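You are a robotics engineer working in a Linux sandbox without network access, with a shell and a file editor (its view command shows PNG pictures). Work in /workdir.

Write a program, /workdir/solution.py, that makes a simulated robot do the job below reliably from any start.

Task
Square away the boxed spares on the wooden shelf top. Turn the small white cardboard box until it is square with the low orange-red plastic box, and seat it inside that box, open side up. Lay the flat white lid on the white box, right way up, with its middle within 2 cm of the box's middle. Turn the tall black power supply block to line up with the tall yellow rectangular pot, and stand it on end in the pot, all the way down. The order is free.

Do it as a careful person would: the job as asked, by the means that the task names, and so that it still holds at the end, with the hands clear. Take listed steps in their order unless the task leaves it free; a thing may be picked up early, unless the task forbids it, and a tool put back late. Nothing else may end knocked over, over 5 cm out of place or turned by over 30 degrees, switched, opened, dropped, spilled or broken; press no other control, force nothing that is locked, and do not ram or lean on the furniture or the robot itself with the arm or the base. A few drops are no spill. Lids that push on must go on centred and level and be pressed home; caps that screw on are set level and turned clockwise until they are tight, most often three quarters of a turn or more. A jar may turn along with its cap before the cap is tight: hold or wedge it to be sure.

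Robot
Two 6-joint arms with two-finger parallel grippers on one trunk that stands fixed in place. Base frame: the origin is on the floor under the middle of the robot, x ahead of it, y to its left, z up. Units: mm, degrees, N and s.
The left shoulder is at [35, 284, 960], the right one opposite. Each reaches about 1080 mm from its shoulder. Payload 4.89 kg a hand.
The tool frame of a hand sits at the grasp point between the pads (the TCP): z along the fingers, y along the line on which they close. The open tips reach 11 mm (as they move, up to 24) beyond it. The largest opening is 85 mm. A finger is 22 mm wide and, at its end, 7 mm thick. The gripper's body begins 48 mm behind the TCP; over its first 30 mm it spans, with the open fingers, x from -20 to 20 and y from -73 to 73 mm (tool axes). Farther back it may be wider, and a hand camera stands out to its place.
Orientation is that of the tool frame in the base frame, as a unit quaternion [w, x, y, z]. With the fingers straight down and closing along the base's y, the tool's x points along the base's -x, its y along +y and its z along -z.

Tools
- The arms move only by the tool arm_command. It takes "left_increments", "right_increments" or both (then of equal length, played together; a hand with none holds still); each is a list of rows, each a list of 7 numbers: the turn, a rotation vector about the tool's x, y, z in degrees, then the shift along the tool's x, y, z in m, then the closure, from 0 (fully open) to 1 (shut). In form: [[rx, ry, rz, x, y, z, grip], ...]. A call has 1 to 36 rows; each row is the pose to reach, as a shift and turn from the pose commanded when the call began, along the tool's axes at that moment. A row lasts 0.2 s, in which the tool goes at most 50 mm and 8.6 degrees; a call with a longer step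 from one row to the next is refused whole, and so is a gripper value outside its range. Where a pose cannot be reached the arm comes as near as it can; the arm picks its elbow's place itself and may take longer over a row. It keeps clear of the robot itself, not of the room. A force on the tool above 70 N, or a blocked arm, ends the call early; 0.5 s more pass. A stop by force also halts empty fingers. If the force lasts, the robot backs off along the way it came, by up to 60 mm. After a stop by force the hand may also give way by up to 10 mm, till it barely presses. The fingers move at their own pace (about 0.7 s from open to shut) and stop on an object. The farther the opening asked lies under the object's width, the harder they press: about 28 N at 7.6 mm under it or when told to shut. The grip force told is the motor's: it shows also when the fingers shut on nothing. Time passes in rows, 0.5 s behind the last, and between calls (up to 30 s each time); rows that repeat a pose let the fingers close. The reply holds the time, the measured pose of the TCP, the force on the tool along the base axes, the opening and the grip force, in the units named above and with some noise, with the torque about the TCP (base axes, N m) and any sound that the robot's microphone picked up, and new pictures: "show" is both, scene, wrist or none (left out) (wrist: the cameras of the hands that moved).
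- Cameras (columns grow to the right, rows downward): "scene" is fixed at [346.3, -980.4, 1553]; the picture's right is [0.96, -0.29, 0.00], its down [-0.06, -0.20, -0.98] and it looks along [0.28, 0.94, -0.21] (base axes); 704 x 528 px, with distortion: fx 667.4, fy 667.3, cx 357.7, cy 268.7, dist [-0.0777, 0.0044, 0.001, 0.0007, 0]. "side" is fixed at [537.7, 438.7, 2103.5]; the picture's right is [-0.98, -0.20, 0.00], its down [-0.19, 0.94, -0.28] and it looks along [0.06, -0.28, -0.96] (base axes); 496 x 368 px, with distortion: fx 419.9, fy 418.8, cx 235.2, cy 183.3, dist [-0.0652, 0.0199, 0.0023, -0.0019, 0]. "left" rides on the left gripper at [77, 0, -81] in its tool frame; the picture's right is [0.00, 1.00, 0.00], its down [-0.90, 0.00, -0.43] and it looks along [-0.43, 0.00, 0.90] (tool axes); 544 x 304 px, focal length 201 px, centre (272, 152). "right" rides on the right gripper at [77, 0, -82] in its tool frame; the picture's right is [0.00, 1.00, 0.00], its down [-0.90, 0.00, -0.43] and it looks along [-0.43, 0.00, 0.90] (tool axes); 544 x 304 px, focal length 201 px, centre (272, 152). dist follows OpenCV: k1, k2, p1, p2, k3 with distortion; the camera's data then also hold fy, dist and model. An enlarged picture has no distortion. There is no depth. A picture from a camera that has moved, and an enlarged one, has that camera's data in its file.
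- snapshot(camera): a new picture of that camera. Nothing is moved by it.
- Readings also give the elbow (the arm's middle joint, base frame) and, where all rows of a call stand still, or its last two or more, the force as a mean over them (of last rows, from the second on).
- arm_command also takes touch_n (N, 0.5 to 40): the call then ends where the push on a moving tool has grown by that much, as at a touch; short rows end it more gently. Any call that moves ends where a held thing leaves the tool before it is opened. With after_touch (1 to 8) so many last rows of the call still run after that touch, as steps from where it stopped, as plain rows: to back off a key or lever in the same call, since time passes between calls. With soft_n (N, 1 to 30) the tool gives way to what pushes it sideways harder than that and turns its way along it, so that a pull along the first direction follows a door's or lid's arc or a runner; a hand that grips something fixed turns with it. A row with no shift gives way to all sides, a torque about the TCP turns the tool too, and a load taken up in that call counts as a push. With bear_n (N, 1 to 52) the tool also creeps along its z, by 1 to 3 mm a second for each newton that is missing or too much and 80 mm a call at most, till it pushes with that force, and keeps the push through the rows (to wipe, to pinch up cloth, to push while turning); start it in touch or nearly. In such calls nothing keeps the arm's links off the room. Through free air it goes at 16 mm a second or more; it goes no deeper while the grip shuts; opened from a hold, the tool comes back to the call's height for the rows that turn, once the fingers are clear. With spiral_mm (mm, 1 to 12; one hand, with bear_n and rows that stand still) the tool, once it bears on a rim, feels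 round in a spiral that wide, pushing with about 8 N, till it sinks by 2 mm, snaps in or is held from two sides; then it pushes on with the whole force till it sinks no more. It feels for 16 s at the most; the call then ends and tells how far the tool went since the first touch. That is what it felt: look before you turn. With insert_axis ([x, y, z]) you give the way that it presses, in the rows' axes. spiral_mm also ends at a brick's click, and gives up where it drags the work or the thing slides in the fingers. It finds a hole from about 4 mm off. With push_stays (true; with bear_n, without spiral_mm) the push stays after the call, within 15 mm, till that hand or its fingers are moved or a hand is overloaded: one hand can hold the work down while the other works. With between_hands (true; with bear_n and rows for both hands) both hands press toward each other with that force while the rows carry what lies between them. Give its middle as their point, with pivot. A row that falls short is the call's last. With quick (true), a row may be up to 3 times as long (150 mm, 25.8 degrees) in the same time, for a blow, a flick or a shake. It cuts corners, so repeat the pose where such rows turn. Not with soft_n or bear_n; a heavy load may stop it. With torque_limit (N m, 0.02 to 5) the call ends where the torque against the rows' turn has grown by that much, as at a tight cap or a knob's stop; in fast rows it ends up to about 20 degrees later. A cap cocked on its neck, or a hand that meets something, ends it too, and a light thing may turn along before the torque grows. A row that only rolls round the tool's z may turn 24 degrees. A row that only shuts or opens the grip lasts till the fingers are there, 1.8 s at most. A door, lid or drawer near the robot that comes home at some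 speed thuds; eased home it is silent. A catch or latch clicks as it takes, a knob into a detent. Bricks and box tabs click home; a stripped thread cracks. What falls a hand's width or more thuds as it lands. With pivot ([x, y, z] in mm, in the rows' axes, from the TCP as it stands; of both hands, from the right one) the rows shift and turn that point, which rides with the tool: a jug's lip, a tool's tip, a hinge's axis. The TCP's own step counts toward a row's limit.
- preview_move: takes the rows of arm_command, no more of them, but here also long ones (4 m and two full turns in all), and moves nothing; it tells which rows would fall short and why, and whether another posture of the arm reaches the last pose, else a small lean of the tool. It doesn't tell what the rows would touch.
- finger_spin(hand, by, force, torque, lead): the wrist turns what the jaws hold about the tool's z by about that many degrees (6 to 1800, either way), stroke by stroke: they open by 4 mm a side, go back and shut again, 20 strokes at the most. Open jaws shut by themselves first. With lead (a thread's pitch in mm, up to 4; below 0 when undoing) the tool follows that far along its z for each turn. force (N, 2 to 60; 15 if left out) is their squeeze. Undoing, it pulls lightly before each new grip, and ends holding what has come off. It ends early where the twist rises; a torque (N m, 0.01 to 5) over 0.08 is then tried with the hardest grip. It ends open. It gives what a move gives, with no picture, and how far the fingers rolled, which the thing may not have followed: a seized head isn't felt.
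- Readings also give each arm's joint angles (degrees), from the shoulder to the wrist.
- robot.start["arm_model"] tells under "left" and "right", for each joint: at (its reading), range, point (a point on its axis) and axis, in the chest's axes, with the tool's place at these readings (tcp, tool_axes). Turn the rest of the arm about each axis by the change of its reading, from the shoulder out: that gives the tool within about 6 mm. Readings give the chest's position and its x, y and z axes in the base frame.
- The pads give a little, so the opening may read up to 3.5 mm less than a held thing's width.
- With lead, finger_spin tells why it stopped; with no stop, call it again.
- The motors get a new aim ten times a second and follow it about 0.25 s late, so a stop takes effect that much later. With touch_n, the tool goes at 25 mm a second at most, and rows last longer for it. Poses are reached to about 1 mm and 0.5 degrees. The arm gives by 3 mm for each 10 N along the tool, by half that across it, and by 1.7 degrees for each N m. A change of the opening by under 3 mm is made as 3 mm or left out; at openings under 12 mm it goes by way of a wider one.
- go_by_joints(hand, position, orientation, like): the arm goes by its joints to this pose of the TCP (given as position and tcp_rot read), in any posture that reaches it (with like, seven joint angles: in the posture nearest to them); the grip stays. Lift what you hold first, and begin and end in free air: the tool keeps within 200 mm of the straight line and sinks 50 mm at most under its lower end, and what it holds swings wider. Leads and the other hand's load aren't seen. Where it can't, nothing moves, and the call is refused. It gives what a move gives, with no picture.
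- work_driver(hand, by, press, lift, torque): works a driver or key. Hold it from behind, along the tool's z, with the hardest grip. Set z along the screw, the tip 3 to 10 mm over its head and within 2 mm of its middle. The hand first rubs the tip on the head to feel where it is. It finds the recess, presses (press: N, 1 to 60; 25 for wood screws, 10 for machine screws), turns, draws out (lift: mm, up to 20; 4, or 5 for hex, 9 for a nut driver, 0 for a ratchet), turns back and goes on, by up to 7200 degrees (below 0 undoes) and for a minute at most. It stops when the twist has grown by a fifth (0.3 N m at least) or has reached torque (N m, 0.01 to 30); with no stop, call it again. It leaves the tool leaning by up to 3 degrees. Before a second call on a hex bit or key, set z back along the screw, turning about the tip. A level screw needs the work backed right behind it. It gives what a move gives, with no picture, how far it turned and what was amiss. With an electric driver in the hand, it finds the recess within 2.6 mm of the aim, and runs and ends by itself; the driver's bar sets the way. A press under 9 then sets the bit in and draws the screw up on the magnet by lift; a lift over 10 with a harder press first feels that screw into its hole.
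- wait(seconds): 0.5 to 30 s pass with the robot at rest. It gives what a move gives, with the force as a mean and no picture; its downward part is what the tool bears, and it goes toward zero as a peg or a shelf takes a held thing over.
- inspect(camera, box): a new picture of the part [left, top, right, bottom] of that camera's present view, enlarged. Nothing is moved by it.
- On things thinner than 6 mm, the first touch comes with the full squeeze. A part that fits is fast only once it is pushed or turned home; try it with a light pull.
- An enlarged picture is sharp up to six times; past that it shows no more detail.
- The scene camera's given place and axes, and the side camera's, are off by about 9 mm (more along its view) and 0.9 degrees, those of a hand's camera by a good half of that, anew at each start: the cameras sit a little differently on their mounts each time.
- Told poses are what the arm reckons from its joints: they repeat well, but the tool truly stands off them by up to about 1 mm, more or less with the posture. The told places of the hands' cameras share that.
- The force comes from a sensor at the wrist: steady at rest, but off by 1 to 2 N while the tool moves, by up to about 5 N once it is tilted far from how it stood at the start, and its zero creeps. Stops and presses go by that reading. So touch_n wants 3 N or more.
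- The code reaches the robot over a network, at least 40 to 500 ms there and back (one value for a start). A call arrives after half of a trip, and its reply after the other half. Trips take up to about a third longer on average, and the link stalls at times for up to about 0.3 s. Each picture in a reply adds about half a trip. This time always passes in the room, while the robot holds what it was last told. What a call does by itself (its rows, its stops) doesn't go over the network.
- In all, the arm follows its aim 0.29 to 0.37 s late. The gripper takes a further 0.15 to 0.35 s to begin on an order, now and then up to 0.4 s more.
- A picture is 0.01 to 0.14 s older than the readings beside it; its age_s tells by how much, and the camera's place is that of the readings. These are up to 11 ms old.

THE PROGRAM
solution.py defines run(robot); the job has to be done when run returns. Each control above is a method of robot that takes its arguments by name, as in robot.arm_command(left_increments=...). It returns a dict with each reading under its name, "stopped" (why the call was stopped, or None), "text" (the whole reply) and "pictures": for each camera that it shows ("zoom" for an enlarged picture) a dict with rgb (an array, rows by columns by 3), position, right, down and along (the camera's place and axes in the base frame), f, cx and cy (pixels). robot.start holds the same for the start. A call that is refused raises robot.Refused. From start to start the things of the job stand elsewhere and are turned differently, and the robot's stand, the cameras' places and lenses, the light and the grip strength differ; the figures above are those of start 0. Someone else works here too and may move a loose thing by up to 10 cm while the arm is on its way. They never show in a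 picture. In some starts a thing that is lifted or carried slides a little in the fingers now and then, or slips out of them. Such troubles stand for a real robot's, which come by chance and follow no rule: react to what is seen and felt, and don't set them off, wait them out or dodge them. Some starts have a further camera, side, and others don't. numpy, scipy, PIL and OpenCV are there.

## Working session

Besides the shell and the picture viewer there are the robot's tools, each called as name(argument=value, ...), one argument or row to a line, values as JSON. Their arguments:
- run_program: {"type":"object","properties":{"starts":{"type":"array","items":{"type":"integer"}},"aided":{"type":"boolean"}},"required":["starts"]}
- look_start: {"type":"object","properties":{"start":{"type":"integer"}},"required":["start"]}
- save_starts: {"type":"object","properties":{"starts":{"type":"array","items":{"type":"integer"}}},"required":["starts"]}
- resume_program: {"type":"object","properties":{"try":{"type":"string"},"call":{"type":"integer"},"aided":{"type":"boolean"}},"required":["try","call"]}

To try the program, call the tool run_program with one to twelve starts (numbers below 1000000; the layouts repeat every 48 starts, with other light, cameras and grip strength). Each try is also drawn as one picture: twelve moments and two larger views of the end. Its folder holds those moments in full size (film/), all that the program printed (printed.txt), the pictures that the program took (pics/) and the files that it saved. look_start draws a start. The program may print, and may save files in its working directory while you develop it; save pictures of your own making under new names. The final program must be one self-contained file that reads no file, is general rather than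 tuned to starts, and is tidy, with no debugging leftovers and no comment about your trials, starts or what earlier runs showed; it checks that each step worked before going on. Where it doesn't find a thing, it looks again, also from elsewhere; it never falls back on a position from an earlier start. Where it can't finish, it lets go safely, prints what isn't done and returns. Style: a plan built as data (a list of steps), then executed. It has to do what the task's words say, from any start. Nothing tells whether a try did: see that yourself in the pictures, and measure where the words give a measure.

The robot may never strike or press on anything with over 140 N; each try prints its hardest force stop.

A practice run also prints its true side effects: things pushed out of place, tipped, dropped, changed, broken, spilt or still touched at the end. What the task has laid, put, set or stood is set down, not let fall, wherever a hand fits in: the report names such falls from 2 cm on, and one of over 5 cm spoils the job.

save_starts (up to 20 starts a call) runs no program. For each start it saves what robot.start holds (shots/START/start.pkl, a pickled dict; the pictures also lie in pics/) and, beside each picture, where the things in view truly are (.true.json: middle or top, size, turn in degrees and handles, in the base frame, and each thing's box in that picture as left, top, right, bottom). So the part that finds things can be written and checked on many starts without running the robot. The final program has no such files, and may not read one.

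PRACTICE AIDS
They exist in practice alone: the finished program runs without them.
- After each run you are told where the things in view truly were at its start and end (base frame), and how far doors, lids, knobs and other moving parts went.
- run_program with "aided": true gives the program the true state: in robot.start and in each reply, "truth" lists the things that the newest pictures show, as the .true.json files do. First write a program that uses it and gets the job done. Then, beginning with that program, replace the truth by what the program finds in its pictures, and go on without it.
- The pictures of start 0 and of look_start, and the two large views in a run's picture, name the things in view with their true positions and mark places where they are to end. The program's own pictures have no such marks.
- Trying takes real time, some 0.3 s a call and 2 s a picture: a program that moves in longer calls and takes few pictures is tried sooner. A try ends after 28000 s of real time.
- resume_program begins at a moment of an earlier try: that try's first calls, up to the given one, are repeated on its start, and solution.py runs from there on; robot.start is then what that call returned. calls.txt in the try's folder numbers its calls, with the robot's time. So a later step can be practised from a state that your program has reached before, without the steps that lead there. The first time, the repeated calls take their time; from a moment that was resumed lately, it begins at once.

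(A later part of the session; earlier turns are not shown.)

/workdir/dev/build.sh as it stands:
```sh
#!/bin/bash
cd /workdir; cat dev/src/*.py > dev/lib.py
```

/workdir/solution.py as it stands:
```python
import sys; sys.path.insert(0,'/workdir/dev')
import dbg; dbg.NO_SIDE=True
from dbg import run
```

```bash
cd /workdir && cat dev/src/60_plan.py
```

```text
# ---------------------------------------------------------------- planning a move

PLUG_DEPTH = 8
LIFT = 22
LEAST_GAP = 4
RIM_CLEARANCES = (28, 14)
ENTRY_LEANS = (0, 6, 12)
TIP_CLEARANCE = 2.2
KNUCKLE_POINTS = np.array([(x, 0, z) for x in (-9, 0, 9) for z in (-26, -36, -46)])
DIRECT_ENOUGH = 14
REGRASP_COST = 3
SWIVEL_TURN = 30
CLUTTER_ALLOWANCES = (0, 8, 16, 24)


@dataclass
class Grasp:
    """The tool's pose in a thing's frame. toward is the level direction from the thing to the hand."""
    tool: np.ndarray
    toward: np.ndarray
    cost: float


@dataclass
class Move:
    """One handling of a thing, with the tool's poses along each stretch. With no target, the thing ends on the shelf."""
    style: str
    name: str
    target: str | None
    hand: str
    opening: float
    grasp: Grasp
    goal: np.ndarray
    approach: np.ndarray
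    carry: np.ndarray
    descent: np.ndarray | None
    retreat: np.ndarray
    cost: float


def open_width(name):
    return KINDS[name].size[1] + 15


def grip_spots(name, tilt):
    """Groups of TCP places (back from the thing's middle, height, cost) for fingers that lean by tilt."""
    tip = tip_reach(KINDS[name].size[1])
    sine, cosine = np.sin(np.radians(tilt)), np.cos(np.radians(tilt))
    lowest = tip * cosine + 11 * sine
    if name == "lid":
        return [[((tip * sine - 11 * cosine) * min(1, tilt / 20) + back, TIP_CLEARANCE + lowest, tilt / 20 + back / 10)
                 for back in backs] for backs in ((0, 10, 20), (30, 36), (44,))]
    if name == "box":
        return [[(back, 57 + lowest, tilt / 40 + back / 15) for back in backs] for backs in ((0, 5, 10), (15, 22, 30))]
    return [[(back, level, 15 * max(0, back - 3 * sine) / (level - 97) + max(0, level - lowest - 145) / 12)
             for back in range(0, 31, 2) for level in levels]
            for levels in (range(152, 161, 4), range(164, 170, 2), range(171, 184, 2))]


@functools.cache
def grasps(name):
    """The ways to pinch a thing across its width between the pads, with the fingers leaning along its length."""
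    size, found = KINDS[name].size, []
    body = hand_spheres(size[1])[1]
    for tilt, heading in itertools.product(range(-85, 86, 5), (0, 180)):
        toward = turn(UP * heading) @ (-1.0 if tilt >= 0 else 1.0, 0, 0)
        for spots in grip_spots(name, abs(tilt)):
            for back, level, cost in sorted(spots, key=lambda spot: spot[2]):
                tool = tool_pose(back * toward + UP * level, heading, tilt)
                spheres = carried(tool[None], body)[0]
                if box_distance(place(tool, KNUCKLE_POINTS), np.eye(4), size).min() > 0 \
                        and (spheres[:, 2] - spheres[:, 3]).min() > 6:
                    camera_below = max(0, -tilt - 25) / 40
                    found.append(Grasp(tool, toward, cost + camera_below))
                    break
    return found


def hold_depth(name, in_hand):
    """How far a thing could sink between the pads before they lose it, from the tool's pose in its frame."""
    _, width, height = KINDS[name].size
    return height - place(in_hand, [(x, 0, tip_reach(width)) for x in (-11, 11)])[:, 2].min()


def seat(room, target):
    """The pose that a thing has when it rests in or on the target."""
    depth = KINDS[target].floor or KINDS[target].size[2] - PLUG_DEPTH
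    return room.things[target] @ pose(UP * depth)


def holders(room, name, frame):
    """The things in or on which a thing at frame rests."""
    return [other for other, holder in room.things.items()
            if other != name and box_distance(frame[:3, 3] * (1, 1, 0) + UP * holder[2, 3], holder, KINDS[other].size) < 8
            and holder[2, 3] < frame[2, 3] + 2]


def clear_height(room, name, frame, clearance):
    """How far a thing at frame has to rise to be clear of what it rests in or on."""
    rims = [room.things[other][2, 3] + KINDS[other].size[2] + clearance for other in holders(room, name, frame)]
    return max([frame[2, 3] + LIFT, *rims]) - frame[2, 3]


def stretch_gap(room, arm, others, name, tools, opening, grasp=None, beside=()):
    """The least gap along the tool poses, or -inf where the arm cannot follow them.

    With a grasp the thing rides along; the things named in beside may touch it and come near the finger tips.
    """
    joints = arm.joints(tools)
    if not np.isfinite(joints).all() or np.abs(np.diff(joints, axis=0)).max(initial=0) > 25:
        return -np.inf
    fingers, body = (carried(tools, spheres) for spheres in hand_spheres(opening))
    if room.thing_gaps(fingers, [name]).min() < -2.5 or room.top_gaps(fingers).min() < 0:
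        return -np.inf
    gaps = [room.arm_gaps(arm, joints, [name] * (grasp is not None)).min(), room.gaps(body, [name]).min() + 4,
            room.thing_gaps(fingers, [name, *beside]).min() + 3, room.clutter_gaps(fingers).min(),
            sphere_gaps(np.concatenate([arm.link_spheres(joints), body], axis=1), others).min() - 15]
    if grasp is not None:
        load = carried(tools @ inverse(grasp.tool), skin(name))
        gaps += [room.thing_gaps(load, [name, *beside]).min() + 3, room.clutter_gaps(load).min() + 4]
    return min(gaps)


def gap_cost(gap):
    return np.inf if gap < LEAST_GAP else (max(0, 28 - gap) / 9) ** 2


def posture_cost(arm, tools):
    """Grows as a posture nears the arm's full stretch, a joint's end or a straight wrist."""
    play = arm.play(arm.joints(tools))
    return np.nan_to_num(((np.maximum(0, 18 - play) / 11) ** 2).sum(axis=1), nan=np.inf, posinf=np.inf)


def way_in(room, arm, others, name, tool, opening):
    """The best straight way for open fingers from free air to tool, round the thing name; with its cost."""
    best = np.inf, None
    spheres = np.vstack(hand_spheres(FULL_OPENING))
    beside = holders(room, name, room.things[name])
    for raised in (0, 0.6, 3):
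        direction = (raised * UP - tool[:3, 2]) / np.linalg.norm(raised * UP - tool[:3, 2])
        starts = np.array([shifted(tool, direction * distance) for distance in range(50, 141, 10)])
        clear = np.minimum(room.gaps(carried(starts, spheres)).min(axis=1), 22)
        tools = line(starts[clear.argmax()], tool)
        cost = posture_cost(arm, tools[:1])[0] / 2 + raised / 10 + gap_cost(clear.max() + 6)
        if cost < best[0]:
            cost += gap_cost(stretch_gap(room, arm, others, name, tools, opening, beside=beside))
            best = min(best, (cost, tools), key=lambda option: option[0])
    return best


def way_down(room, arm, others, name, grasp, goal):
    """The best way for a held thing from free air down to goal; with its cost.

    A thing that goes deep into another may enter leaning toward the hand, and straightens as it sinks.
    """
    best, beside = (np.inf, None), holders(room, name, goal)
    for clearance, lean in itertools.product(RIM_CLEARANCES, ENTRY_LEANS if "pot" in beside else (0,)):
        height = clear_height(room, name, goal, clearance) + KINDS[name].size[0] / 2 * np.sin(np.radians(lean))
        hover = goal @ pose(UP * height, turn(lean * np.cross(UP, grasp.toward)))
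        cost = posture_cost(arm, np.array([hover, goal]) @ grasp.tool).sum() + lean / 4 + (RIM_CLEARANCES[0] - clearance) / 9
        if cost < best[0]:
            tools = line(hover, goal, step=12) @ grasp.tool
            cost += gap_cost(stretch_gap(room, arm, others, name, tools, KINDS[name].size[1], grasp, beside))
            best = min(best, (cost, tools), key=lambda option: option[0])
    return best


def carry_routes(start, end, count=150):
    """Routes for a held thing, as lists of its poses: straight, staying low at first, and round about."""
    low, high = sorted((start[2, 3], end[2, 3]))
    swing = wrap(yaw_of(end) - yaw_of(start))

    def via(share, level, turned, offset=(0, 0)):
        return upright(*(start + share * (end - start))[:2, 3] + offset, level, yaw_of(start) + turned)

    yield [start, end]
    for share, extra in itertools.product((0, 0.15, 0.3, 0.45, 0.6), (0, 12, 24)):
        for turned in (share + 0.25, 1):
            yield [start, via(share, start[2, 3], share * swing), via(share + 0.1, high + extra, turned * swing), end]
    random = np.random.default_rng(0)
    for index, spread in enumerate(np.linspace(0, 1, count)):
        change = swing - 360 * np.sign(swing) * (index % 4 == 3 and abs(swing) > 90)
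        yield [start, *(via(share, max(low, high + random.uniform(-120, 130) * spread ** 0.5),
                            change * np.clip(share + random.normal(0, 0.5 * spread), 0, 1), random.normal(0, 110 * spread, 2))
                        for share in sorted(random.uniform(0, 1, 2) ** 2)), end]


def route_cost(room, stops):
    """Grows with a route's length, with how far a thing could fall along it and as it strays off the shelf."""
    cost = max(0, -room.shelf_margins(np.array(stops)[:, :3, 3]).min()) / 15
    for a, b in zip(stops, stops[1:]):
        distance, angle = apart(a, b)
        height = (a + b)[2, 3] / 2 - room.top - LIFT
        cost += max(distance, 1.5 * angle) / 200 + height * np.linalg.norm((b - a)[:2, 3]) / 15000
    return cost


def way_across(room, arm, others, name, grasp, first, last):
    """The best way for a held thing between the tool poses first and last; with its cost."""
    routes = carry_routes(first @ inverse(grasp.tool), last @ inverse(grasp.tool))
    own_gap = stretch_gap(room, arm, others, name, first[None], KINDS[name].size[1], grasp)
    best = np.inf, None
    for cost, stops in sorted(((route_cost(room, stops), stops) for stops in routes), key=lambda route: route[0]):
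        if cost >= best[0]:
            break
        tools = np.vstack([line(a, b, step=15)[1:] for a, b in zip(stops, stops[1:])]) @ grasp.tool
        cost += posture_cost(arm, tools).max() / 2
        if cost < best[0]:
            gap = stretch_gap(room, arm, others, name, tools, KINDS[name].size[1], grasp)
            cost += gap_cost(max(gap, LEAST_GAP) if gap > own_gap - 0.5 > -10 else gap)
            best = min(best, (cost, tools), key=lambda option: option[0])
    return best


def plan_delivery(room, arm, others, name, grasp, first, goal):
    """The cost and the stretches (carry, descent, retreat) that take a held thing from the tool pose first to goal."""
    cost, descent = way_down(room, arm, others, name, grasp, goal)
    if descent is not None:
        extra, retreat = way_in(room.with_thing(name, goal), arm, others, name, descent[-1], open_width(name))
        if retreat is not None:
            more, carry = way_across(room, arm, others, name, grasp, first, descent[0])
            if carry is not None:
                return cost + extra / 2 + more / 2, (carry, descent, retreat[::-1])
    return np.inf, None


def lifted(room, name, frame):
    return shifted(frame, UP * clear_height(room, name, frame, RIM_CLEARANCES[-1]))


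def reach_costs(room, arm, name, frame):
    """For each grasp, how hard the arm finds it to hold the thing at frame and just above it."""
    tools = np.array([grasp.tool for grasp in grasps(name)])
    raised = lifted(room, name, frame)
    return (posture_cost(arm, frame @ tools) + posture_cost(arm, shifted(frame, (raised - frame)[:3, 3] * 0.8) @ tools)) / 2


def both_ends(goal):
    return goal, goal @ pose(rotation=turn(UP * 180))


def pinch_costs(room, name):
    """The cost of each grasp on the thing as it lies; the tips must pinch nothing else, and failed grasps cost more."""
    width = KINDS[name].size[1]
    tools = room.things[name] @ np.array([grasp.tool for grasp in grasps(name)])
    tips = carried(tools, np.array([(x, y, tip_reach(width), 0) for x in (-11, 11) for y in (3 - width / 2, width / 2 - 3)]))
    clear = np.minimum(room.thing_gaps(tips, [name]), room.top_gaps(tips)).min(axis=1) > 1
    failures = [sum(max(apart(tool, failed)) < 14 for failed in room.shunned) for tool in tools]
    return np.where(clear, [grasp.cost for grasp in grasps(name)], np.inf) + 4 * np.array(failures)


def plan_picks(room, arms, name):
    """For each hand, the cost of taking the thing from where it is by each grasp, and the approach to it."""
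    start, picks = room.things[name], {}
    for hand, arm in arms.items():
        costs = 1.5 * reach_costs(room, arm, name, start) + pinch_costs(room, name)
        ways = [way_in(room, arm, parked_rest(arms[other_hand(hand)]), name, start @ grasp.tool, open_width(name))
                if cost < np.inf else (np.inf, None) for cost, grasp in zip(costs, grasps(name))]
        picks[hand] = costs + [way[0] for way in ways], [way[1] for way in ways]
    return picks


def plan_move(room, arms, name, picks, goal, target, limit=np.inf, patience=20):
    """The cheapest Move that takes the thing to goal (either end first), or None if none costs under limit."""
    start = room.things[name]
    options = [(cost + 2 * reach + apart(start, end)[1] / 200, cost, hand, end, grasp, approach)
               for hand, end in itertools.product(HANDS, both_ends(goal))
               for cost, approach, reach, grasp in zip(*picks[hand], reach_costs(room, arms[hand], name, end), grasps(name))]
    best, raised = None, lifted(room, name, start)
    for bound, pick_cost, hand, end, grasp, approach in sorted(options, key=lambda option: option[0]):
        if bound >= limit or patience == 0:
            break
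        arm, others = arms[hand], parked_rest(arms[other_hand(hand)])
        if pick_cost + way_down(room, arm, others, name, grasp, end)[0] + 1 < limit:
            patience -= 1
            cost, stretches = plan_delivery(room, arm, others, name, grasp, raised @ grasp.tool, end)
            if pick_cost + cost < limit:
                limit = pick_cost + cost
                best = Move("lift", name, target, hand, open_width(name), grasp, end, approach, *stretches, limit)
    return best


@functools.cache
def parked_rest(idle_arm):
    """Spheres round the rest of the robot while the other arm is parked."""
    return np.vstack([whole_arm(idle_arm, parking(idle_arm))[0], MAST])


def rest_spots(room, name, near):
    """Free upright poses on the shelf for a thing, the nearest to the pose near first."""
    steps = np.arange(-8, 9) * 40
    changes = sorted(itertools.product(steps, steps, range(-80, 81, 20)), key=np.linalg.norm)
    spots = np.array([upright(near[0, 3] + x, near[1, 3] + y, room.top, yaw_of(near) + yaw) for x, y, yaw in changes])
    spots = spots[room.shelf_margins(carried(spots, skin(name))).min(axis=1) > -10]
    return spots[room.standing_room(name, spots) > 14] if len(spots) else spots


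def plan_transfer(room, arms, name, target):
    """The Move that puts the thing in or on the target or, where that is hard, one that sets it down for a new grasp."""
    start, goal = room.things[name], seat(room, target)
    picks = plan_picks(room, arms, name)
    best = plan_move(room, arms, name, picks, goal, target)
    limit = best.cost if best else np.inf
    if limit < DIRECT_ENOUGH:
        return best
    pick_costs = np.array([picks[hand][0] for hand in HANDS])
    grasp_costs = [grasp.cost for grasp in grasps(name)]

    def reaches(frame):
        return np.array([[reach_costs(room, arms[hand], name, end) for hand in HANDS] for end in both_ends(frame)])

    at_goal, spots = reaches(goal).min(axis=0) + grasp_costs, []
    for spot in rest_spots(room, name, start)[:300]:
        at_spot = reaches(spot)
        crowding = gap_cost(room.standing_room(name, [spot])[0] / 2)
        spots.append(((pick_costs + at_spot).min() + (at_spot + at_goal).min() + apart(start, spot)[0] / 100 + crowding, spot))
    for rank, (bound, spot) in enumerate(sorted(spots, key=lambda option: option[0])[:20]):
        if bound == np.inf or limit < DIRECT_ENOUGH + rank:
            break
        first = plan_move(room, arms, name, picks, spot, None, 2 * (limit - REGRASP_COST), patience=4)
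        if first:
            then = room.with_thing(name, first.goal)
            second = plan_move(then, arms, name, plan_picks(then, arms, name), goal, target,
                               limit - REGRASP_COST - first.cost / 2, patience=4)
            if second:
                best, limit = first, REGRASP_COST + first.cost / 2 + second.cost
    return best


def plan_slide(room, arms, style, name, opening, options):
    """The cheapest Move that slides the thing over the shelf, out of the (cost, grasp, goal) options; or None."""
    start, best, limit = room.things[name], None, np.inf
    fingers = np.vstack(hand_spheres(opening))
    for (hand, arm), (cost, grasp, goal) in itertools.product(arms.items(), options):
        tools = line(start, goal, step=10) @ grasp.tool
        cost += posture_cost(arm, tools).max()
        if cost < limit:
            others = parked_rest(arms[other_hand(hand)])
            extra, approach = way_in(room, arm, others, name, tools[0], opening)
            more, retreat = way_in(room.with_thing(name, goal), arm, others, name, tools[-1], opening)
            cost += extra + more + gap_cost(stretch_gap(room, arm, others, name, tools, opening))
            if cost < limit:
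                spheres = carried(approach, fingers)
                if (box_distance(spheres[..., :3], start, KINDS[name].size) - spheres[..., 3]).min() > 0:
                    best, limit = Move(style, name, None, hand, opening, grasp, goal, approach, tools, None, retreat[::-1], cost), cost
    return best


def plan_swivel(room, arms, name):
    """A Move that takes the thing askew and turns it where it stands, toward a grasp that an arm can reach."""
    start, options = room.things[name], []
    if name == "lid" or tilt_of(start) > 2 or holders(room, name, start):
        return None
    for skew in (-25, -18, -10, 10, 18, 25):
        goal = start @ pose(rotation=turn(UP * np.sign(skew) * SWIVEL_TURN))
        if room.standing_room(name, line(start, goal)).min() > 5:
            options += [(abs(skew) / 5, replace(grasp, tool=pose(grasp.tool[:3, 3], turn(UP * skew) @ grasp.tool[:3, :3])), goal)
                        for grasp in grasps(name)]
    return plan_slide(room, arms, "swivel", name, FULL_OPENING, options)


def plan_drag(room, arms, name):
    """A Move that draws the lid out from beside other things, under the shut finger tips."""
    start = room.things[name]
    if name != "lid" or tilt_of(start) > 50 or place(start, skin(name)[:, :3])[:, 2].min() > room.top + 8:
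        return None
    goals = []
    for distance, bearing in itertools.product((30, 50, 75), range(0, 360, 20)):
        way = line(start, shifted(start, turn(UP * bearing) @ (distance, 0, 0)), step=8)
        gaps = room.standing_room(name, way)
        if gaps.min() > gaps[0] - 1.5 and gaps[-1] > gaps[0] + 15:
            goals.append((distance / 2 - min(gaps[-1], 50) - 2 * min(0, room.shelf_margins(way[-1, :3, 3]) - 10), way[-1]))
    options = []
    for x, y, heading, tilt in itertools.product((-30, 0, 30), (-12, 0, 12), range(0, 360, 30), (0, 20)):
        tips = place(start, (x, y, KINDS[name].size[2])) + UP * (6 + tilt / 5 + tilt_of(start) / 4)
        tool = tool_pose(tips, heading, tilt) @ pose((0, 0, -tip_reach(0)))
        options += [(rank + np.hypot(x, y) / 15 + tilt / 20 + (tips[2] - room.top) / 10, Grasp(inverse(start) @ tool, UP, 0), goal)
                    for rank, (_, goal) in enumerate(sorted(goals, key=lambda option: option[0])[:2])]
    return plan_slide(room, arms, "drag", name, 0, sorted(options, key=lambda option: option[0]))


def plan_next_move(room, arms, name, target):
    """The next Move toward putting the thing in or on the target, as far from the clutter as can be; or None."""
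    for planner in (functools.partial(plan_transfer, target=target), plan_swivel, plan_drag):
        for room.clutter_allowance in CLUTTER_ALLOWANCES:
            move = planner(room, arms, name)
            if move:
                return move
    room.clutter_allowance = 0
    return None
```

```bash
cd /workdir && cat dev/src/70_eyes.py
```

```text
# ---------------------------------------------------------------- looking

SURVEY_WISHES = ((500, 40, 50, -20), (470, 30, 10, -70), (450, 35, -30, -80))
CLOSER_WISHES = ((340, 35, 30, -30), (340, 20, -20, -60), (320, 50, 0, 0), (420, 30, 60, -30))
WATCH_WISH = (370, 55, 30, -20)
SWEEP_BEARINGS = (0, -45, 45)
SURE_SUPPORT = 0.58
SURE_DOUBT = 2.5
LEAST_IN_VIEW = 40
LEAST_EVENNESS = 0.7
CLOSE_UP_MARGIN = 22
CONTAINERS = {"block": "pot", "box": "tray"}
NESTING = {"block": ("pot",), "pot": ("block",), "box": ("tray",), "tray": ("box",), "lid": ("tray", "box")}


def mirrored(wish, hand):
    """A viewpoint wish, given for the left hand, as it holds for either hand."""
    return np.array(wish) * ((1, 1, 1, 1) if hand == "left" else (1, 1, -1, -1))


def middle(name, frame):
    return place(frame, UP * KINDS[name].size[2] / 2)


class Eyes:
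    """Takes pictures and keeps the room's things up to date."""

    def __init__(self, body):
        self.body, self.room = body, body.room
        self.first_pictures = body.robot.start["pictures"]
        self.cameras = [camera for camera in CAMERAS if camera in self.first_pictures]
        self.mounts = {hand: inverse(body.tool(hand)) @ camera_pose(self.first_pictures[hand]) for hand in HANDS}
        self.woods = dict.fromkeys(CAMERAS, WOOD)
        self.calibration = Calibration()

    def robot_spheres(self):
        return np.vstack([self.body.spheres(hand) for hand in HANDS])

    def view(self, camera, picture):
        view = View(camera, picture, self.robot_spheres(), self.woods[camera])
        self.woods[camera] = view.wood
        self.calibration.apply([view])
        return view

    def snapshot(self, camera):
        return self.view(camera, self.body.robot.snapshot(camera=camera)["pictures"][camera])

    def close_ups(self, names, things, cameras=None):
        """From each camera that sees the things, enlarged pictures of them: one for all that lie close together."""
        views = []
        for camera in cameras or self.cameras:
            told = self.body.tool(camera) @ self.mounts[camera] if camera in HANDS else None
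            lens = Lens(camera, self.first_pictures[camera], self.robot_spheres(), told)
            self.calibration.apply([lens])
            boxes = []
            for name in names:
                if len(outline(lens, name, things)[0]) >= 10:
                    pixels = lens.project(place(things[name], outline_corners(KINDS[name])))
                    margin = CLOSE_UP_MARGIN * lens.focal / np.linalg.norm(middle(name, things[name]) - lens.frame[:3, 3])
                    boxes = joined(boxes, np.clip([pixels.min(0) - margin, pixels.max(0) + margin], 0, lens.shape), lens.shape)
            for box in boxes:
                if (np.ptp(box, axis=0) / lens.shape).max() > 0.85:
                    views.append(self.snapshot(camera))
                else:
                    reply = self.body.robot.inspect(camera=camera, box=box.round().astype(int).ravel().tolist())
                    views.append(self.view(camera, reply["pictures"]["zoom"]))
        return views

    def aim(self, hand, point, wish, others=None, screens=MAST):
        """Take an empty hand to where its camera looks at the point; False where it cannot get there."""
        body = self.body
        rest = body.rest_of_robot(hand)
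        posture = viewpoint(self.room, body.arms[hand], point, rest if others is None else np.vstack([rest, others]),
                            mirrored(wish, hand), body.joints(hand), screens)
        if posture is None:
            return False
        try:
            body.travel(hand, posture)
        except Trouble as trouble:
            print(trouble)
            return False
        return True

    def adopt(self, fit):
        self.room.things.update(fit.things)
        self.calibration = fit.calibration
        self.room.top = SHELF_HEIGHT + fit.calibration.values[24]

    def survey(self):
        """Find all things of the job and map what else stands near them."""
        room, views = self.room, []
        start_views = [self.view(camera, self.first_pictures[camera]) for camera in self.cameras]
        fixed_views = [view for view in start_views if view.camera not in HANDS]
        for hand in HANDS:
            self.body.park(hand)
        guesses = [frame[:3, 3] for _, frame in likely_poses(start_views, "tray", {}, pose((600, 0, room.top)), 800, count=1)]
        for point in guesses + [turn(UP * bearing) @ (720, 0, room.top) for bearing in SWEEP_BEARINGS]:
            for hand in HANDS:
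                views += [self.snapshot(hand) for wish in SURVEY_WISHES if self.aim(hand, point + UP * 50, wish)]
                self.body.park(hand)
            if self.spot("tray", views, point) > SURE_SUPPORT:
                break
        else:
            raise Trouble(f"cannot find the {KINDS['tray'].name}")
        centre = room.things["tray"][:3, 3]
        supports = {name: self.spot(name, views, centre) for name in ("pot", "box", "lid")}
        sure = ["tray", *(name for name, support in supports.items() if support > SURE_SUPPORT)]
        first_seen = [(name, room.things[name]) for name in sure]
        fixed_views = [view for view in fixed_views if self.align_camera(view, views, sure)]
        self.cameras = [*HANDS, *(view.camera for view in fixed_views)]
        self.spot("block", views + fixed_views, centre)

        close_ups = []
        for names, wishes in ((("lid", "box"), CLOSER_WISHES[:2]), (("block", "pot"), CLOSER_WISHES[:2])):
            names = [name for name in names if name in room.things]
            point = np.mean([middle(name, room.things[name]) for name in names] or [centre], axis=0)
            for hand in HANDS:
                for wish in wishes:
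                    if self.aim(hand, point, wish):
                        views.append(self.snapshot(hand))
                        close_ups += self.close_ups(names + ["tray"] * (wish is wishes[0]), room.things, [hand])
                self.body.park(hand)
        for name in KINDS:
            self.spot(name, views + fixed_views, centre)
        fit = fit_outlines(views + close_ups + fixed_views, room.things, dict.fromkeys(room.things, RESTING), Calibration(
            self.calibration.values, Calibration().spread))
        self.adopt(fit)
        self.find_again([name for name in KINDS if fit.support.get(name, 0) < SURE_SUPPORT])
        self.calibration.apply(views)
        room.set_clutter(clutter_heights(views, [*room.things.items(), *first_seen], room.top))
        room.note_footprints()

    def align_camera(self, view, hand_views, names):
        """Find a fixed camera's mounting error from the things that the hands' cameras have measured."""
        things = {name: self.room.things[name] for name in names}
        things = fit_outlines(hand_views, things, dict.fromkeys(names, RESTING), self.calibration).things
        fit = fit_outlines([view], things, dict.fromkeys(names, KNOWN), self.calibration, (45, 35, 25, 16, *NEAR_REACHES))
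        aligned = sum(support > 0.5 for support in fit.support.values()) >= 2
        if aligned:
            self.calibration.values[Calibration.slot(view.camera)] = fit.calibration.values[Calibration.slot(view.camera)]
            self.calibration.apply([view])
        return aligned

    def search(self, name, views, around, radius):
        """The support and the pose with which the views show the thing best, on the shelf or in or on another thing."""
        room, others = self.room, self.room.known(name)
        starts = likely_poses(views, name, others, pose((*around[:2], room.top)), radius)
        if room.shelf:
            starts.append((0.3, room.things[name]))
            if name in CONTAINERS:
                holder = KINDS[CONTAINERS[name]]
                rim = room.things[CONTAINERS[name]] @ pose(UP * holder.size[2])
                starts += likely_poses(views, name, others, rim, 80, count=2, sunk=holder.size[2] - holder.floor)
            if name == "lid":
                leaning = [option for other in ("tray", "box") for plane in rim_planes(other, room.things[other])
                           for option in likely_poses(views, name, others, plane, 130, count=1)]
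                starts += sorted(leaning, key=lambda option: -option[0])[:14]
        best = 0, 0, None
        for (score, start), loose in itertools.product(starts, (False, True) if room.shelf else (False,)):
            if loose or self.stands_level(start):
                fit = fit_outlines(views, {**others, name: start}, {name: LOOSE if loose else RESTING}, self.calibration)
                merit = fit.support[name] + 0.4 * score - 0.08 * loose
                if merit > best[0] and self.plausible(name, fit.things, views):
                    best = merit, fit.support[name], fit.things[name]
        return best[1:]

    def spot(self, name, views, around):
        """Put the thing where the views show it best; returns its support."""
        support, frame = self.search(name, views, around, 550)
        if frame is not None:
            self.room.things[name] = frame
        return support

    def stands_level(self, frame):
        return tilt_of(frame) < 0.5 and frame[2, 3] < self.room.top + 6

    def plausible(self, name, things, views):
        """Whether the thing can be where things has it: not within the shelf or another thing, a lid not hollow."""
        frame = things[name]
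        if place(frame, skin(name)[:, :3])[:, 2].min() < self.room.top - 6:
            return False
        for other in things.keys() - {name, *NESTING[name]}:
            if box_distance(middle(name, frame), things[other], KINDS[other].size) < 5:
                return False
        return name != "lid" or "box" not in things or apart(frame, things["box"])[0] > 110 \
            or evenness(views, things) > LEAST_EVENNESS

    def check(self, guesses, resting):
        """Look from where the cameras now are; the things seen at the guessed poses are refined, adopted and returned."""
        things = {**self.room.known(), **guesses}
        lidded = "box" in guesses and "lid" in things and box_distance(things["lid"][:3, 3], things["box"], KINDS["box"].size) < 5
        names = [*guesses, *["lid"] * (lidded and "lid" not in guesses)]
        views = self.close_ups(names, things)
        fit = fit_outlines(views, things, {name: resting if self.stands_level(things[name]) else LOOSE for name in names},
                           self.calibration, NEAR_REACHES)
        seen = [name for name in names if fit.support[name] > SURE_SUPPORT and fit.doubt[name] < SURE_DOUBT
                and self.plausible(name, fit.things, views)]
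        if seen == names:
            self.adopt(fit)
        self.room.things.update({name: fit.things[name] for name in seen})
        if lidded and "lid" in seen and fit.in_view["box"] < LEAST_IN_VIEW:
            seen.append("box")
        self.room.lost.difference_update(seen)
        return seen

    def confirm(self, names, resting=STEADY):
        """Check things where they are believed to be; returns those that are not seen there."""
        seen = self.check({name: self.room.things[name] for name in names}, resting)
        return [name for name in names if name not in seen]

    def locate(self, names):
        self.find_again(self.confirm(names, RESTING))

    def find_again(self, names):
        """Look for things from more and more places, keeping the hands off all that they may have been moved to."""
        room, views, guesses = self.room, [], {}
        for name in names:
            room.things.setdefault(name, room.things["tray"])
        room.lost.update(names)
        for attempt, wish in enumerate(2 * CLOSER_WISHES):
            names = [name for name in names if name in room.lost]
            if not names:
                return
            point = middle(names[0], guesses.get(names[0], room.things[names[0]]) if attempt % 2 else room.things[names[0]])
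            for hand in HANDS:
                self.aim(hand, point, np.add(wish, (25 * attempt, 0, 0, 0)), screens=self.body.rest_of_robot(hand))
            if attempt == 0 and not self.confirm(names, RESTING):
                return
            views = [view for view in views if view.camera in HANDS][-4:] + list(map(self.snapshot, self.cameras))
            for name in names:
                if name in room.lost:
                    _, guess = self.search(name, views, room.things[name][:3, 3], 200 + 50 * attempt)
                    if guess is not None:
                        guesses[name] = guess
                        self.check({name: guess}, RESTING)
        if room.lost.intersection(names):
            raise Trouble(f"cannot find the {' and the '.join(KINDS[name].name for name in names if name in room.lost)}")

    def catch_up(self, name):
        """Look for a thing that seems to have moved, without moving the hands."""
        views = list(map(self.snapshot, self.cameras))
        support, guess = self.search(name, views, self.room.things[name][:3, 3], 160)
        if support > 0.4:
            self.check({name: guess}, RESTING)

    def follow_held(self, hand, name, in_hand, target):
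        """Measure a held thing, and the target along with it.

        Returns the tool's pose in the thing's frame, and whether the target may still be where it was.
        """
        room, tool = self.room, self.body.tool(hand)
        expected = room.things[name] = tool @ inverse(in_hand)
        views = self.close_ups([name, *[target] * bool(target)], room.things)
        best = None
        for sink, swing in ((0, 0), (10, 0), (20, 0), (30, 0), (8, 8), (8, -8), (8, 16), (8, -16)):
            start = shifted(tool @ pose(rotation=turn((0, swing, 0))) @ inverse(in_hand), -sink * UP)
            freedoms = {name: pinched(tool, start), **({target: STEADY} if target else {})}
            fit = fit_outlines(views, {**room.things, name: start}, freedoms, self.calibration, NEAR_REACHES)
            if best is None or fit.support[name] > best.support[name] + 0.04:
                best = fit
            if best.support[name] > 0.8:
                break
        target_seen = not target or best.support[target] > 0.45
        if best.support[name] > 0.5 and target_seen:
            self.adopt(best)
        else:
            room.things[name] = best.things[name] if best.support[name] > 0.5 else expected
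        return inverse(room.things[name]) @ tool, target_seen or best.in_view[target] < LEAST_IN_VIEW


def joined(boxes, box, shape):
    """The picture boxes with one more, merged into the last where that costs little enlargement."""
    if boxes:
        both = np.array([np.minimum(boxes[-1][0], box[0]), np.maximum(boxes[-1][1], box[1])])
        last, new, merged = ((np.ptp(each, axis=0) / shape).max() for each in (boxes[-1], box, both))
        if merged < max(1.5 * max(last, new), 0.2):
            return boxes[:-1] + [both]
    return boxes + [box]
```

```bash
cd /workdir && cat dev/src/80_job.py
```

```text
# ---------------------------------------------------------------- the job

@dataclass(frozen=True)
class Step:
    """Put thing in or on target, square with it. slack is how far it may end off its seat: along, across, up, tilt."""
    text: str
    thing: str
    target: str
    slack: tuple
    after: str | None = None


PLAN = [
    Step("stand the power supply in the yellow pot", "block", "pot", slack=(14, 24, 5, 4)),
    Step("seat the white box in the orange-red box", "box", "tray", slack=(10, 14, 5, 4)),
    Step("lay the lid on the white box", "lid", "box", slack=(8, 8, 10, 10), after="box"),
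]
ACTIONS = {
    "lift": ("approach", "grip", "lift", "carry", "lower", "release"),
    "swivel": ("approach", "grip", "swivel", "release"),
    "drag": ("approach", "drag", "release"),
}
YAW_SLACK = 6
ROUNDS = 3
ATTEMPTS = 6
SQUEEZES = {"block": 9, "box": 5, "lid": 5}
LEAST_HOLDS = {"block": 21, "box": 14, "lid": 4.5}
AIM_TOLERANCES = {"block": 2.5, "box": 1.5, "lid": 0.5}
SHORTEST_LEG = 25
COMMITTED = 70


class Job:
    """Carries out the steps of the plan."""

    def __init__(self, robot):
        self.room = Room()
        self.body = Body(robot, self.room)
        self.eyes = Eyes(self.body)
        self.move = None
        self.aloft = False
        self.fallen = set()

    def is_done(self, step):
        """Look at the step's things and tell whether they stand as they should."""
        self.eyes.locate([step.thing, step.target])
        self.room.note_footprints()
        off = inverse(seat(self.room, step.target)) @ self.room.things[step.thing]
        return (np.abs([*off[:3, 3], tilt_of(off)]) < step.slack).all() and abs(wrap(yaw_of(off), 180)) < YAW_SLACK

    def perform(self, step):
        """Work at a step till it is seen to be done; False where it cannot be done for now."""
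        for _ in range(ATTEMPTS):
            try:
                done = self.is_done(step)
                if done and step.thing not in self.fallen:
                    return True
                self.move = plan_next_move(self.room, self.body.arms, step.thing, step.target)
                if self.move is None:
                    return done
                for action in ACTIONS[self.move.style]:
                    getattr(self, action)()
            except Trouble as trouble:
                print(f"{step.text}: {trouble}")
                self.let_go()
        return False

    def post_watch(self):
        """Put the idle hand where its camera sees the move, clear of the working arm."""
        move, idle = self.move, other_hand(self.move.hand)
        arm = self.body.arms[move.hand]
        tools = np.vstack([move.approach[[0, -1]], move.retreat[-1:], move.carry[::3], move.carry[-1:], move.retreat[:1]])
        swept = whole_arm(arm, arm.joints(tools))
        point = place(move.goal, UP * KINDS[move.name].size[2] * 0.7)
        self.eyes.aim(idle, point, WATCH_WISH, swept.reshape(-1, 4) + (0, 0, 0, 15), np.vstack(swept[-2:]))

    def approach(self):
        """Bring the open fingers round the thing, making sure on the way that it is still there."""
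        move, body, room = self.move, self.body, self.room
        planned = room.things[move.name]
        body.park(other_hand(move.hand))
        body.asked_opening[move.hand] = move.opening
        body.travel(move.hand, body.arms[move.hand].joints(move.approach[0])[0])
        self.post_watch()
        for stretch in (move.approach, move.approach[-1:]):
            if self.eyes.confirm([move.name]) or apart(planned, room.things[move.name])[0] > 8:
                raise Trouble(f"the {KINDS[move.name].name} is not seen where it was")
            body.go(move.hand, room.things[move.name] @ inverse(planned) @ stretch, pace=6, touch_n=7)

    def holds(self):
        return self.body.opening(self.move.hand) > self.body.asked_opening[self.move.hand] + 2

    def grip(self):
        move, body = self.move, self.body
        width = KINDS[move.name].size[1]
        body.set_jaws(move.hand, width - SQUEEZES[move.name])
        body.wait()
        if not self.holds() or move.style == "lift" and body.opening(move.hand) > width + 6:
            raise Trouble(f"the grip on the {KINDS[move.name].name} is not right")

    def swivel(self):
        self.body.go(self.move.hand, self.move.carry, pace=8, touch_n=25)

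    def drag(self):
        move, body = self.move, self.body
        body.command(move.hand, np.tile(body.tool(move.hand), (10, 1, 1)), bear_n=4)
        offset = (body.tool(move.hand) - move.carry[0])[:3, 3]
        body.follow(move.hand, [shifted(tool, offset) for tool in move.carry[1:]], pace=3, bear_n=4)

    def lift(self):
        move, body = self.move, self.body
        self.aloft = True
        frame = self.room.things[move.name]
        rise = (lifted(self.room, move.name, frame) - frame)[:3, 3]
        body.go(move.hand, [shifted(body.tool(move.hand), rise)], pace=10)

    def review(self):
        """Look at the held thing and its target, and fit the rest of the move to what is seen."""
        move, room, name = self.move, self.room, self.move.name
        if not self.holds():
            raise Trouble(f"the {KINDS[name].name} has slipped out")
        in_hand, target_stays = self.eyes.follow_held(move.hand, name, move.grasp.tool, move.target)
        self.move = replace(move, grasp=replace(move.grasp, tool=in_hand))
        if not target_stays:
            self.eyes.catch_up(move.target)
        goal = move.goal
        if move.target and hold_depth(name, in_hand) < LEAST_HOLDS[name] \
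                and np.linalg.norm((room.things[name] - goal)[:2, 3]) > COMMITTED:
            raise Trouble(f"the {KINDS[name].name} has slid too far in the fingers")
        if move.target:
            goal = min(both_ends(seat(room, move.target)), key=lambda end: apart(end, move.goal)[1])
        descent, retreat = (goal @ inverse(move.goal) @ tools @ inverse(move.grasp.tool) @ in_hand
                            for tools in (move.descent, move.retreat))
        distance, angle = apart(descent[0], move.descent[0])
        self.move = replace(self.move, goal=goal, descent=descent, retreat=retreat)
        if distance > 5 or angle > 4:
            self.replan([goal], move.target)

    def replan(self, goals, target):
        """Plan anew how to take the held thing to the first of the goals that can be reached."""
        move, body = self.move, self.body
        for parked in (False, True):
            if parked:
                body.park(other_hand(move.hand))
            for goal in goals:
                _, stretches = plan_delivery(self.room, body.arms[move.hand], body.rest_of_robot(move.hand), move.name,
                                             move.grasp, body.tool(move.hand), goal)
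                if stretches:
                    carry, descent, retreat = stretches
                    self.move = replace(move, target=target, goal=goal, carry=carry, descent=descent, retreat=retreat)
                    return
        raise Trouble(f"no way to put the {KINDS[move.name].name} down as it is held")

    def carry(self):
        """Take the held thing over its goal, in short legs wherever a slide could make it hit something."""
        for _ in range(40):
            self.review()
            move = self.move
            if not len(move.carry):
                return
            load = carried(move.carry @ inverse(move.grasp.tool), skin(move.name))
            load[..., 2] -= min(25, hold_depth(move.name, move.grasp.tool))
            tight = self.room.thing_gaps(load, [move.name]).min(axis=1) < 8
            travelled = np.linalg.norm(load[..., :2] - load[0, :, :2], axis=-1).max(axis=1)
            count = max(np.append(tight, True).argmax(), np.append(travelled > SHORTEST_LEG, True).argmax(), 1)
            self.move = replace(move, carry=move.carry[count:])
            self.body.go(move.hand, move.carry[:count], pace=20)
        raise Trouble("the way does not come to an end")

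    def lower(self):
        """Line the held thing up over its goal and lower it till it rests there."""
        body, hand, name = self.body, self.move.hand, self.move.name
        for _ in range(3):
            for _ in range(4):
                distance, angle = apart(body.tool(hand), self.move.descent[0])
                if max(distance, angle) < AIM_TOLERANCES[name]:
                    break
                body.go(hand, self.move.descent[:1], pace=10)
                self.carry()
            descent = self.move.descent
            body.follow(hand, [*descent, shifted(descent[-1], -5 * UP)], pace=4, touch_n=5)
            if not self.holds():
                raise Trouble(f"the {KINDS[name].name} has slipped out")
            in_hand = self.move.grasp.tool
            if (body.tool(hand) - descent[-1])[2, 3] > 3:
                in_hand = self.eyes.follow_held(hand, name, in_hand, self.move.target)[0]
            self.room.things[name] = body.tool(hand) @ inverse(in_hand)
            if (self.room.things[name] - self.move.goal)[2, 3] < 6:
                return
            body.go(hand, descent[:1], pace=10)
            self.carry()
        raise Trouble(f"the {KINDS[name].name} does not go all the way down")

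    def release(self):
        move, body = self.move, self.body
        body.set_jaws(move.hand, move.opening)
        body.wait()
        self.aloft = False
        self.fallen.discard(move.name)
        self.room.things[move.name] = move.goal
        offset = (body.tool(move.hand) - move.retreat[0])[:3, 3]
        body.go(move.hand, [shifted(tool, offset) for tool in move.retreat[1:]], pace=10)
        self.move = None

    def let_go(self):
        """Set down whatever is held, and draw the hand back."""
        if self.move is None:
            return
        body, room, hand, name = self.body, self.room, self.move.hand, self.move.name
        if not self.aloft:
            room.shunned.append(self.move.approach[-1])
        body.wait()
        if self.aloft and self.holds():
            try:
                self.replan(rest_spots(room, name, room.things[name])[:40], None)
                self.carry()
                self.lower()
                self.release()
                return
            except Trouble as trouble:
                print(trouble)
            if self.holds():
                body.follow(hand, [shifted(body.tool(hand), -250 * UP)], pace=4, touch_n=5)
        if self.aloft:
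            below = body.tool(hand) @ inverse(self.move.grasp.tool)
            room.things[name] = upright(*below[:2, 3], room.top, yaw_of(below))
            self.fallen.add(name)
        opening = self.move.opening
        self.move, self.aloft = None, False
        body.set_jaws(hand, opening)
        way = way_in(room, body.arms[hand], body.rest_of_robot(hand), name, body.tool(hand), opening)[1]
        body.follow(hand, [body.tool(hand) @ pose((0, 0, -50))] if way is None else way[::-1], pace=6, touch_n=10)
        body.wait(2)

    def withdraw(self):
        for hand in HANDS:
            try:
                self.body.park(hand)
            except Trouble as trouble:
                print(trouble)


def run(robot):
    job, done = Job(robot), set()
    try:
        job.eyes.survey()
        for _ in range(ROUNDS):
            for step in PLAN:
                if step.thing not in done and (step.after is None or step.after in done) and job.perform(step):
                    done.add(step.thing)
            done = {step.thing for step in PLAN if step.thing in done and job.is_done(step)}
            if len(done) == len(PLAN):
                break
    except Trouble as trouble:
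        print(trouble)
    job.withdraw()
    for step in PLAN:
        if step.thing not in done:
            print(f"Not done: {step.text}.")
```

```bash
cd /workdir && dev/build.sh && printf "import sys; sys.path.insert(0,'/workdir/dev')\nimport dbg\nfrom dbg import run\n" > solution.py && cat solution.py; rm -f runs/00*/rec.pkl runs/010*/rec.pkl runs/011*/rec.pkl; du -sh runs
```

```text
import sys; sys.path.insert(0,'/workdir/dev')
import dbg
from dbg import run
4.4G	runs
```

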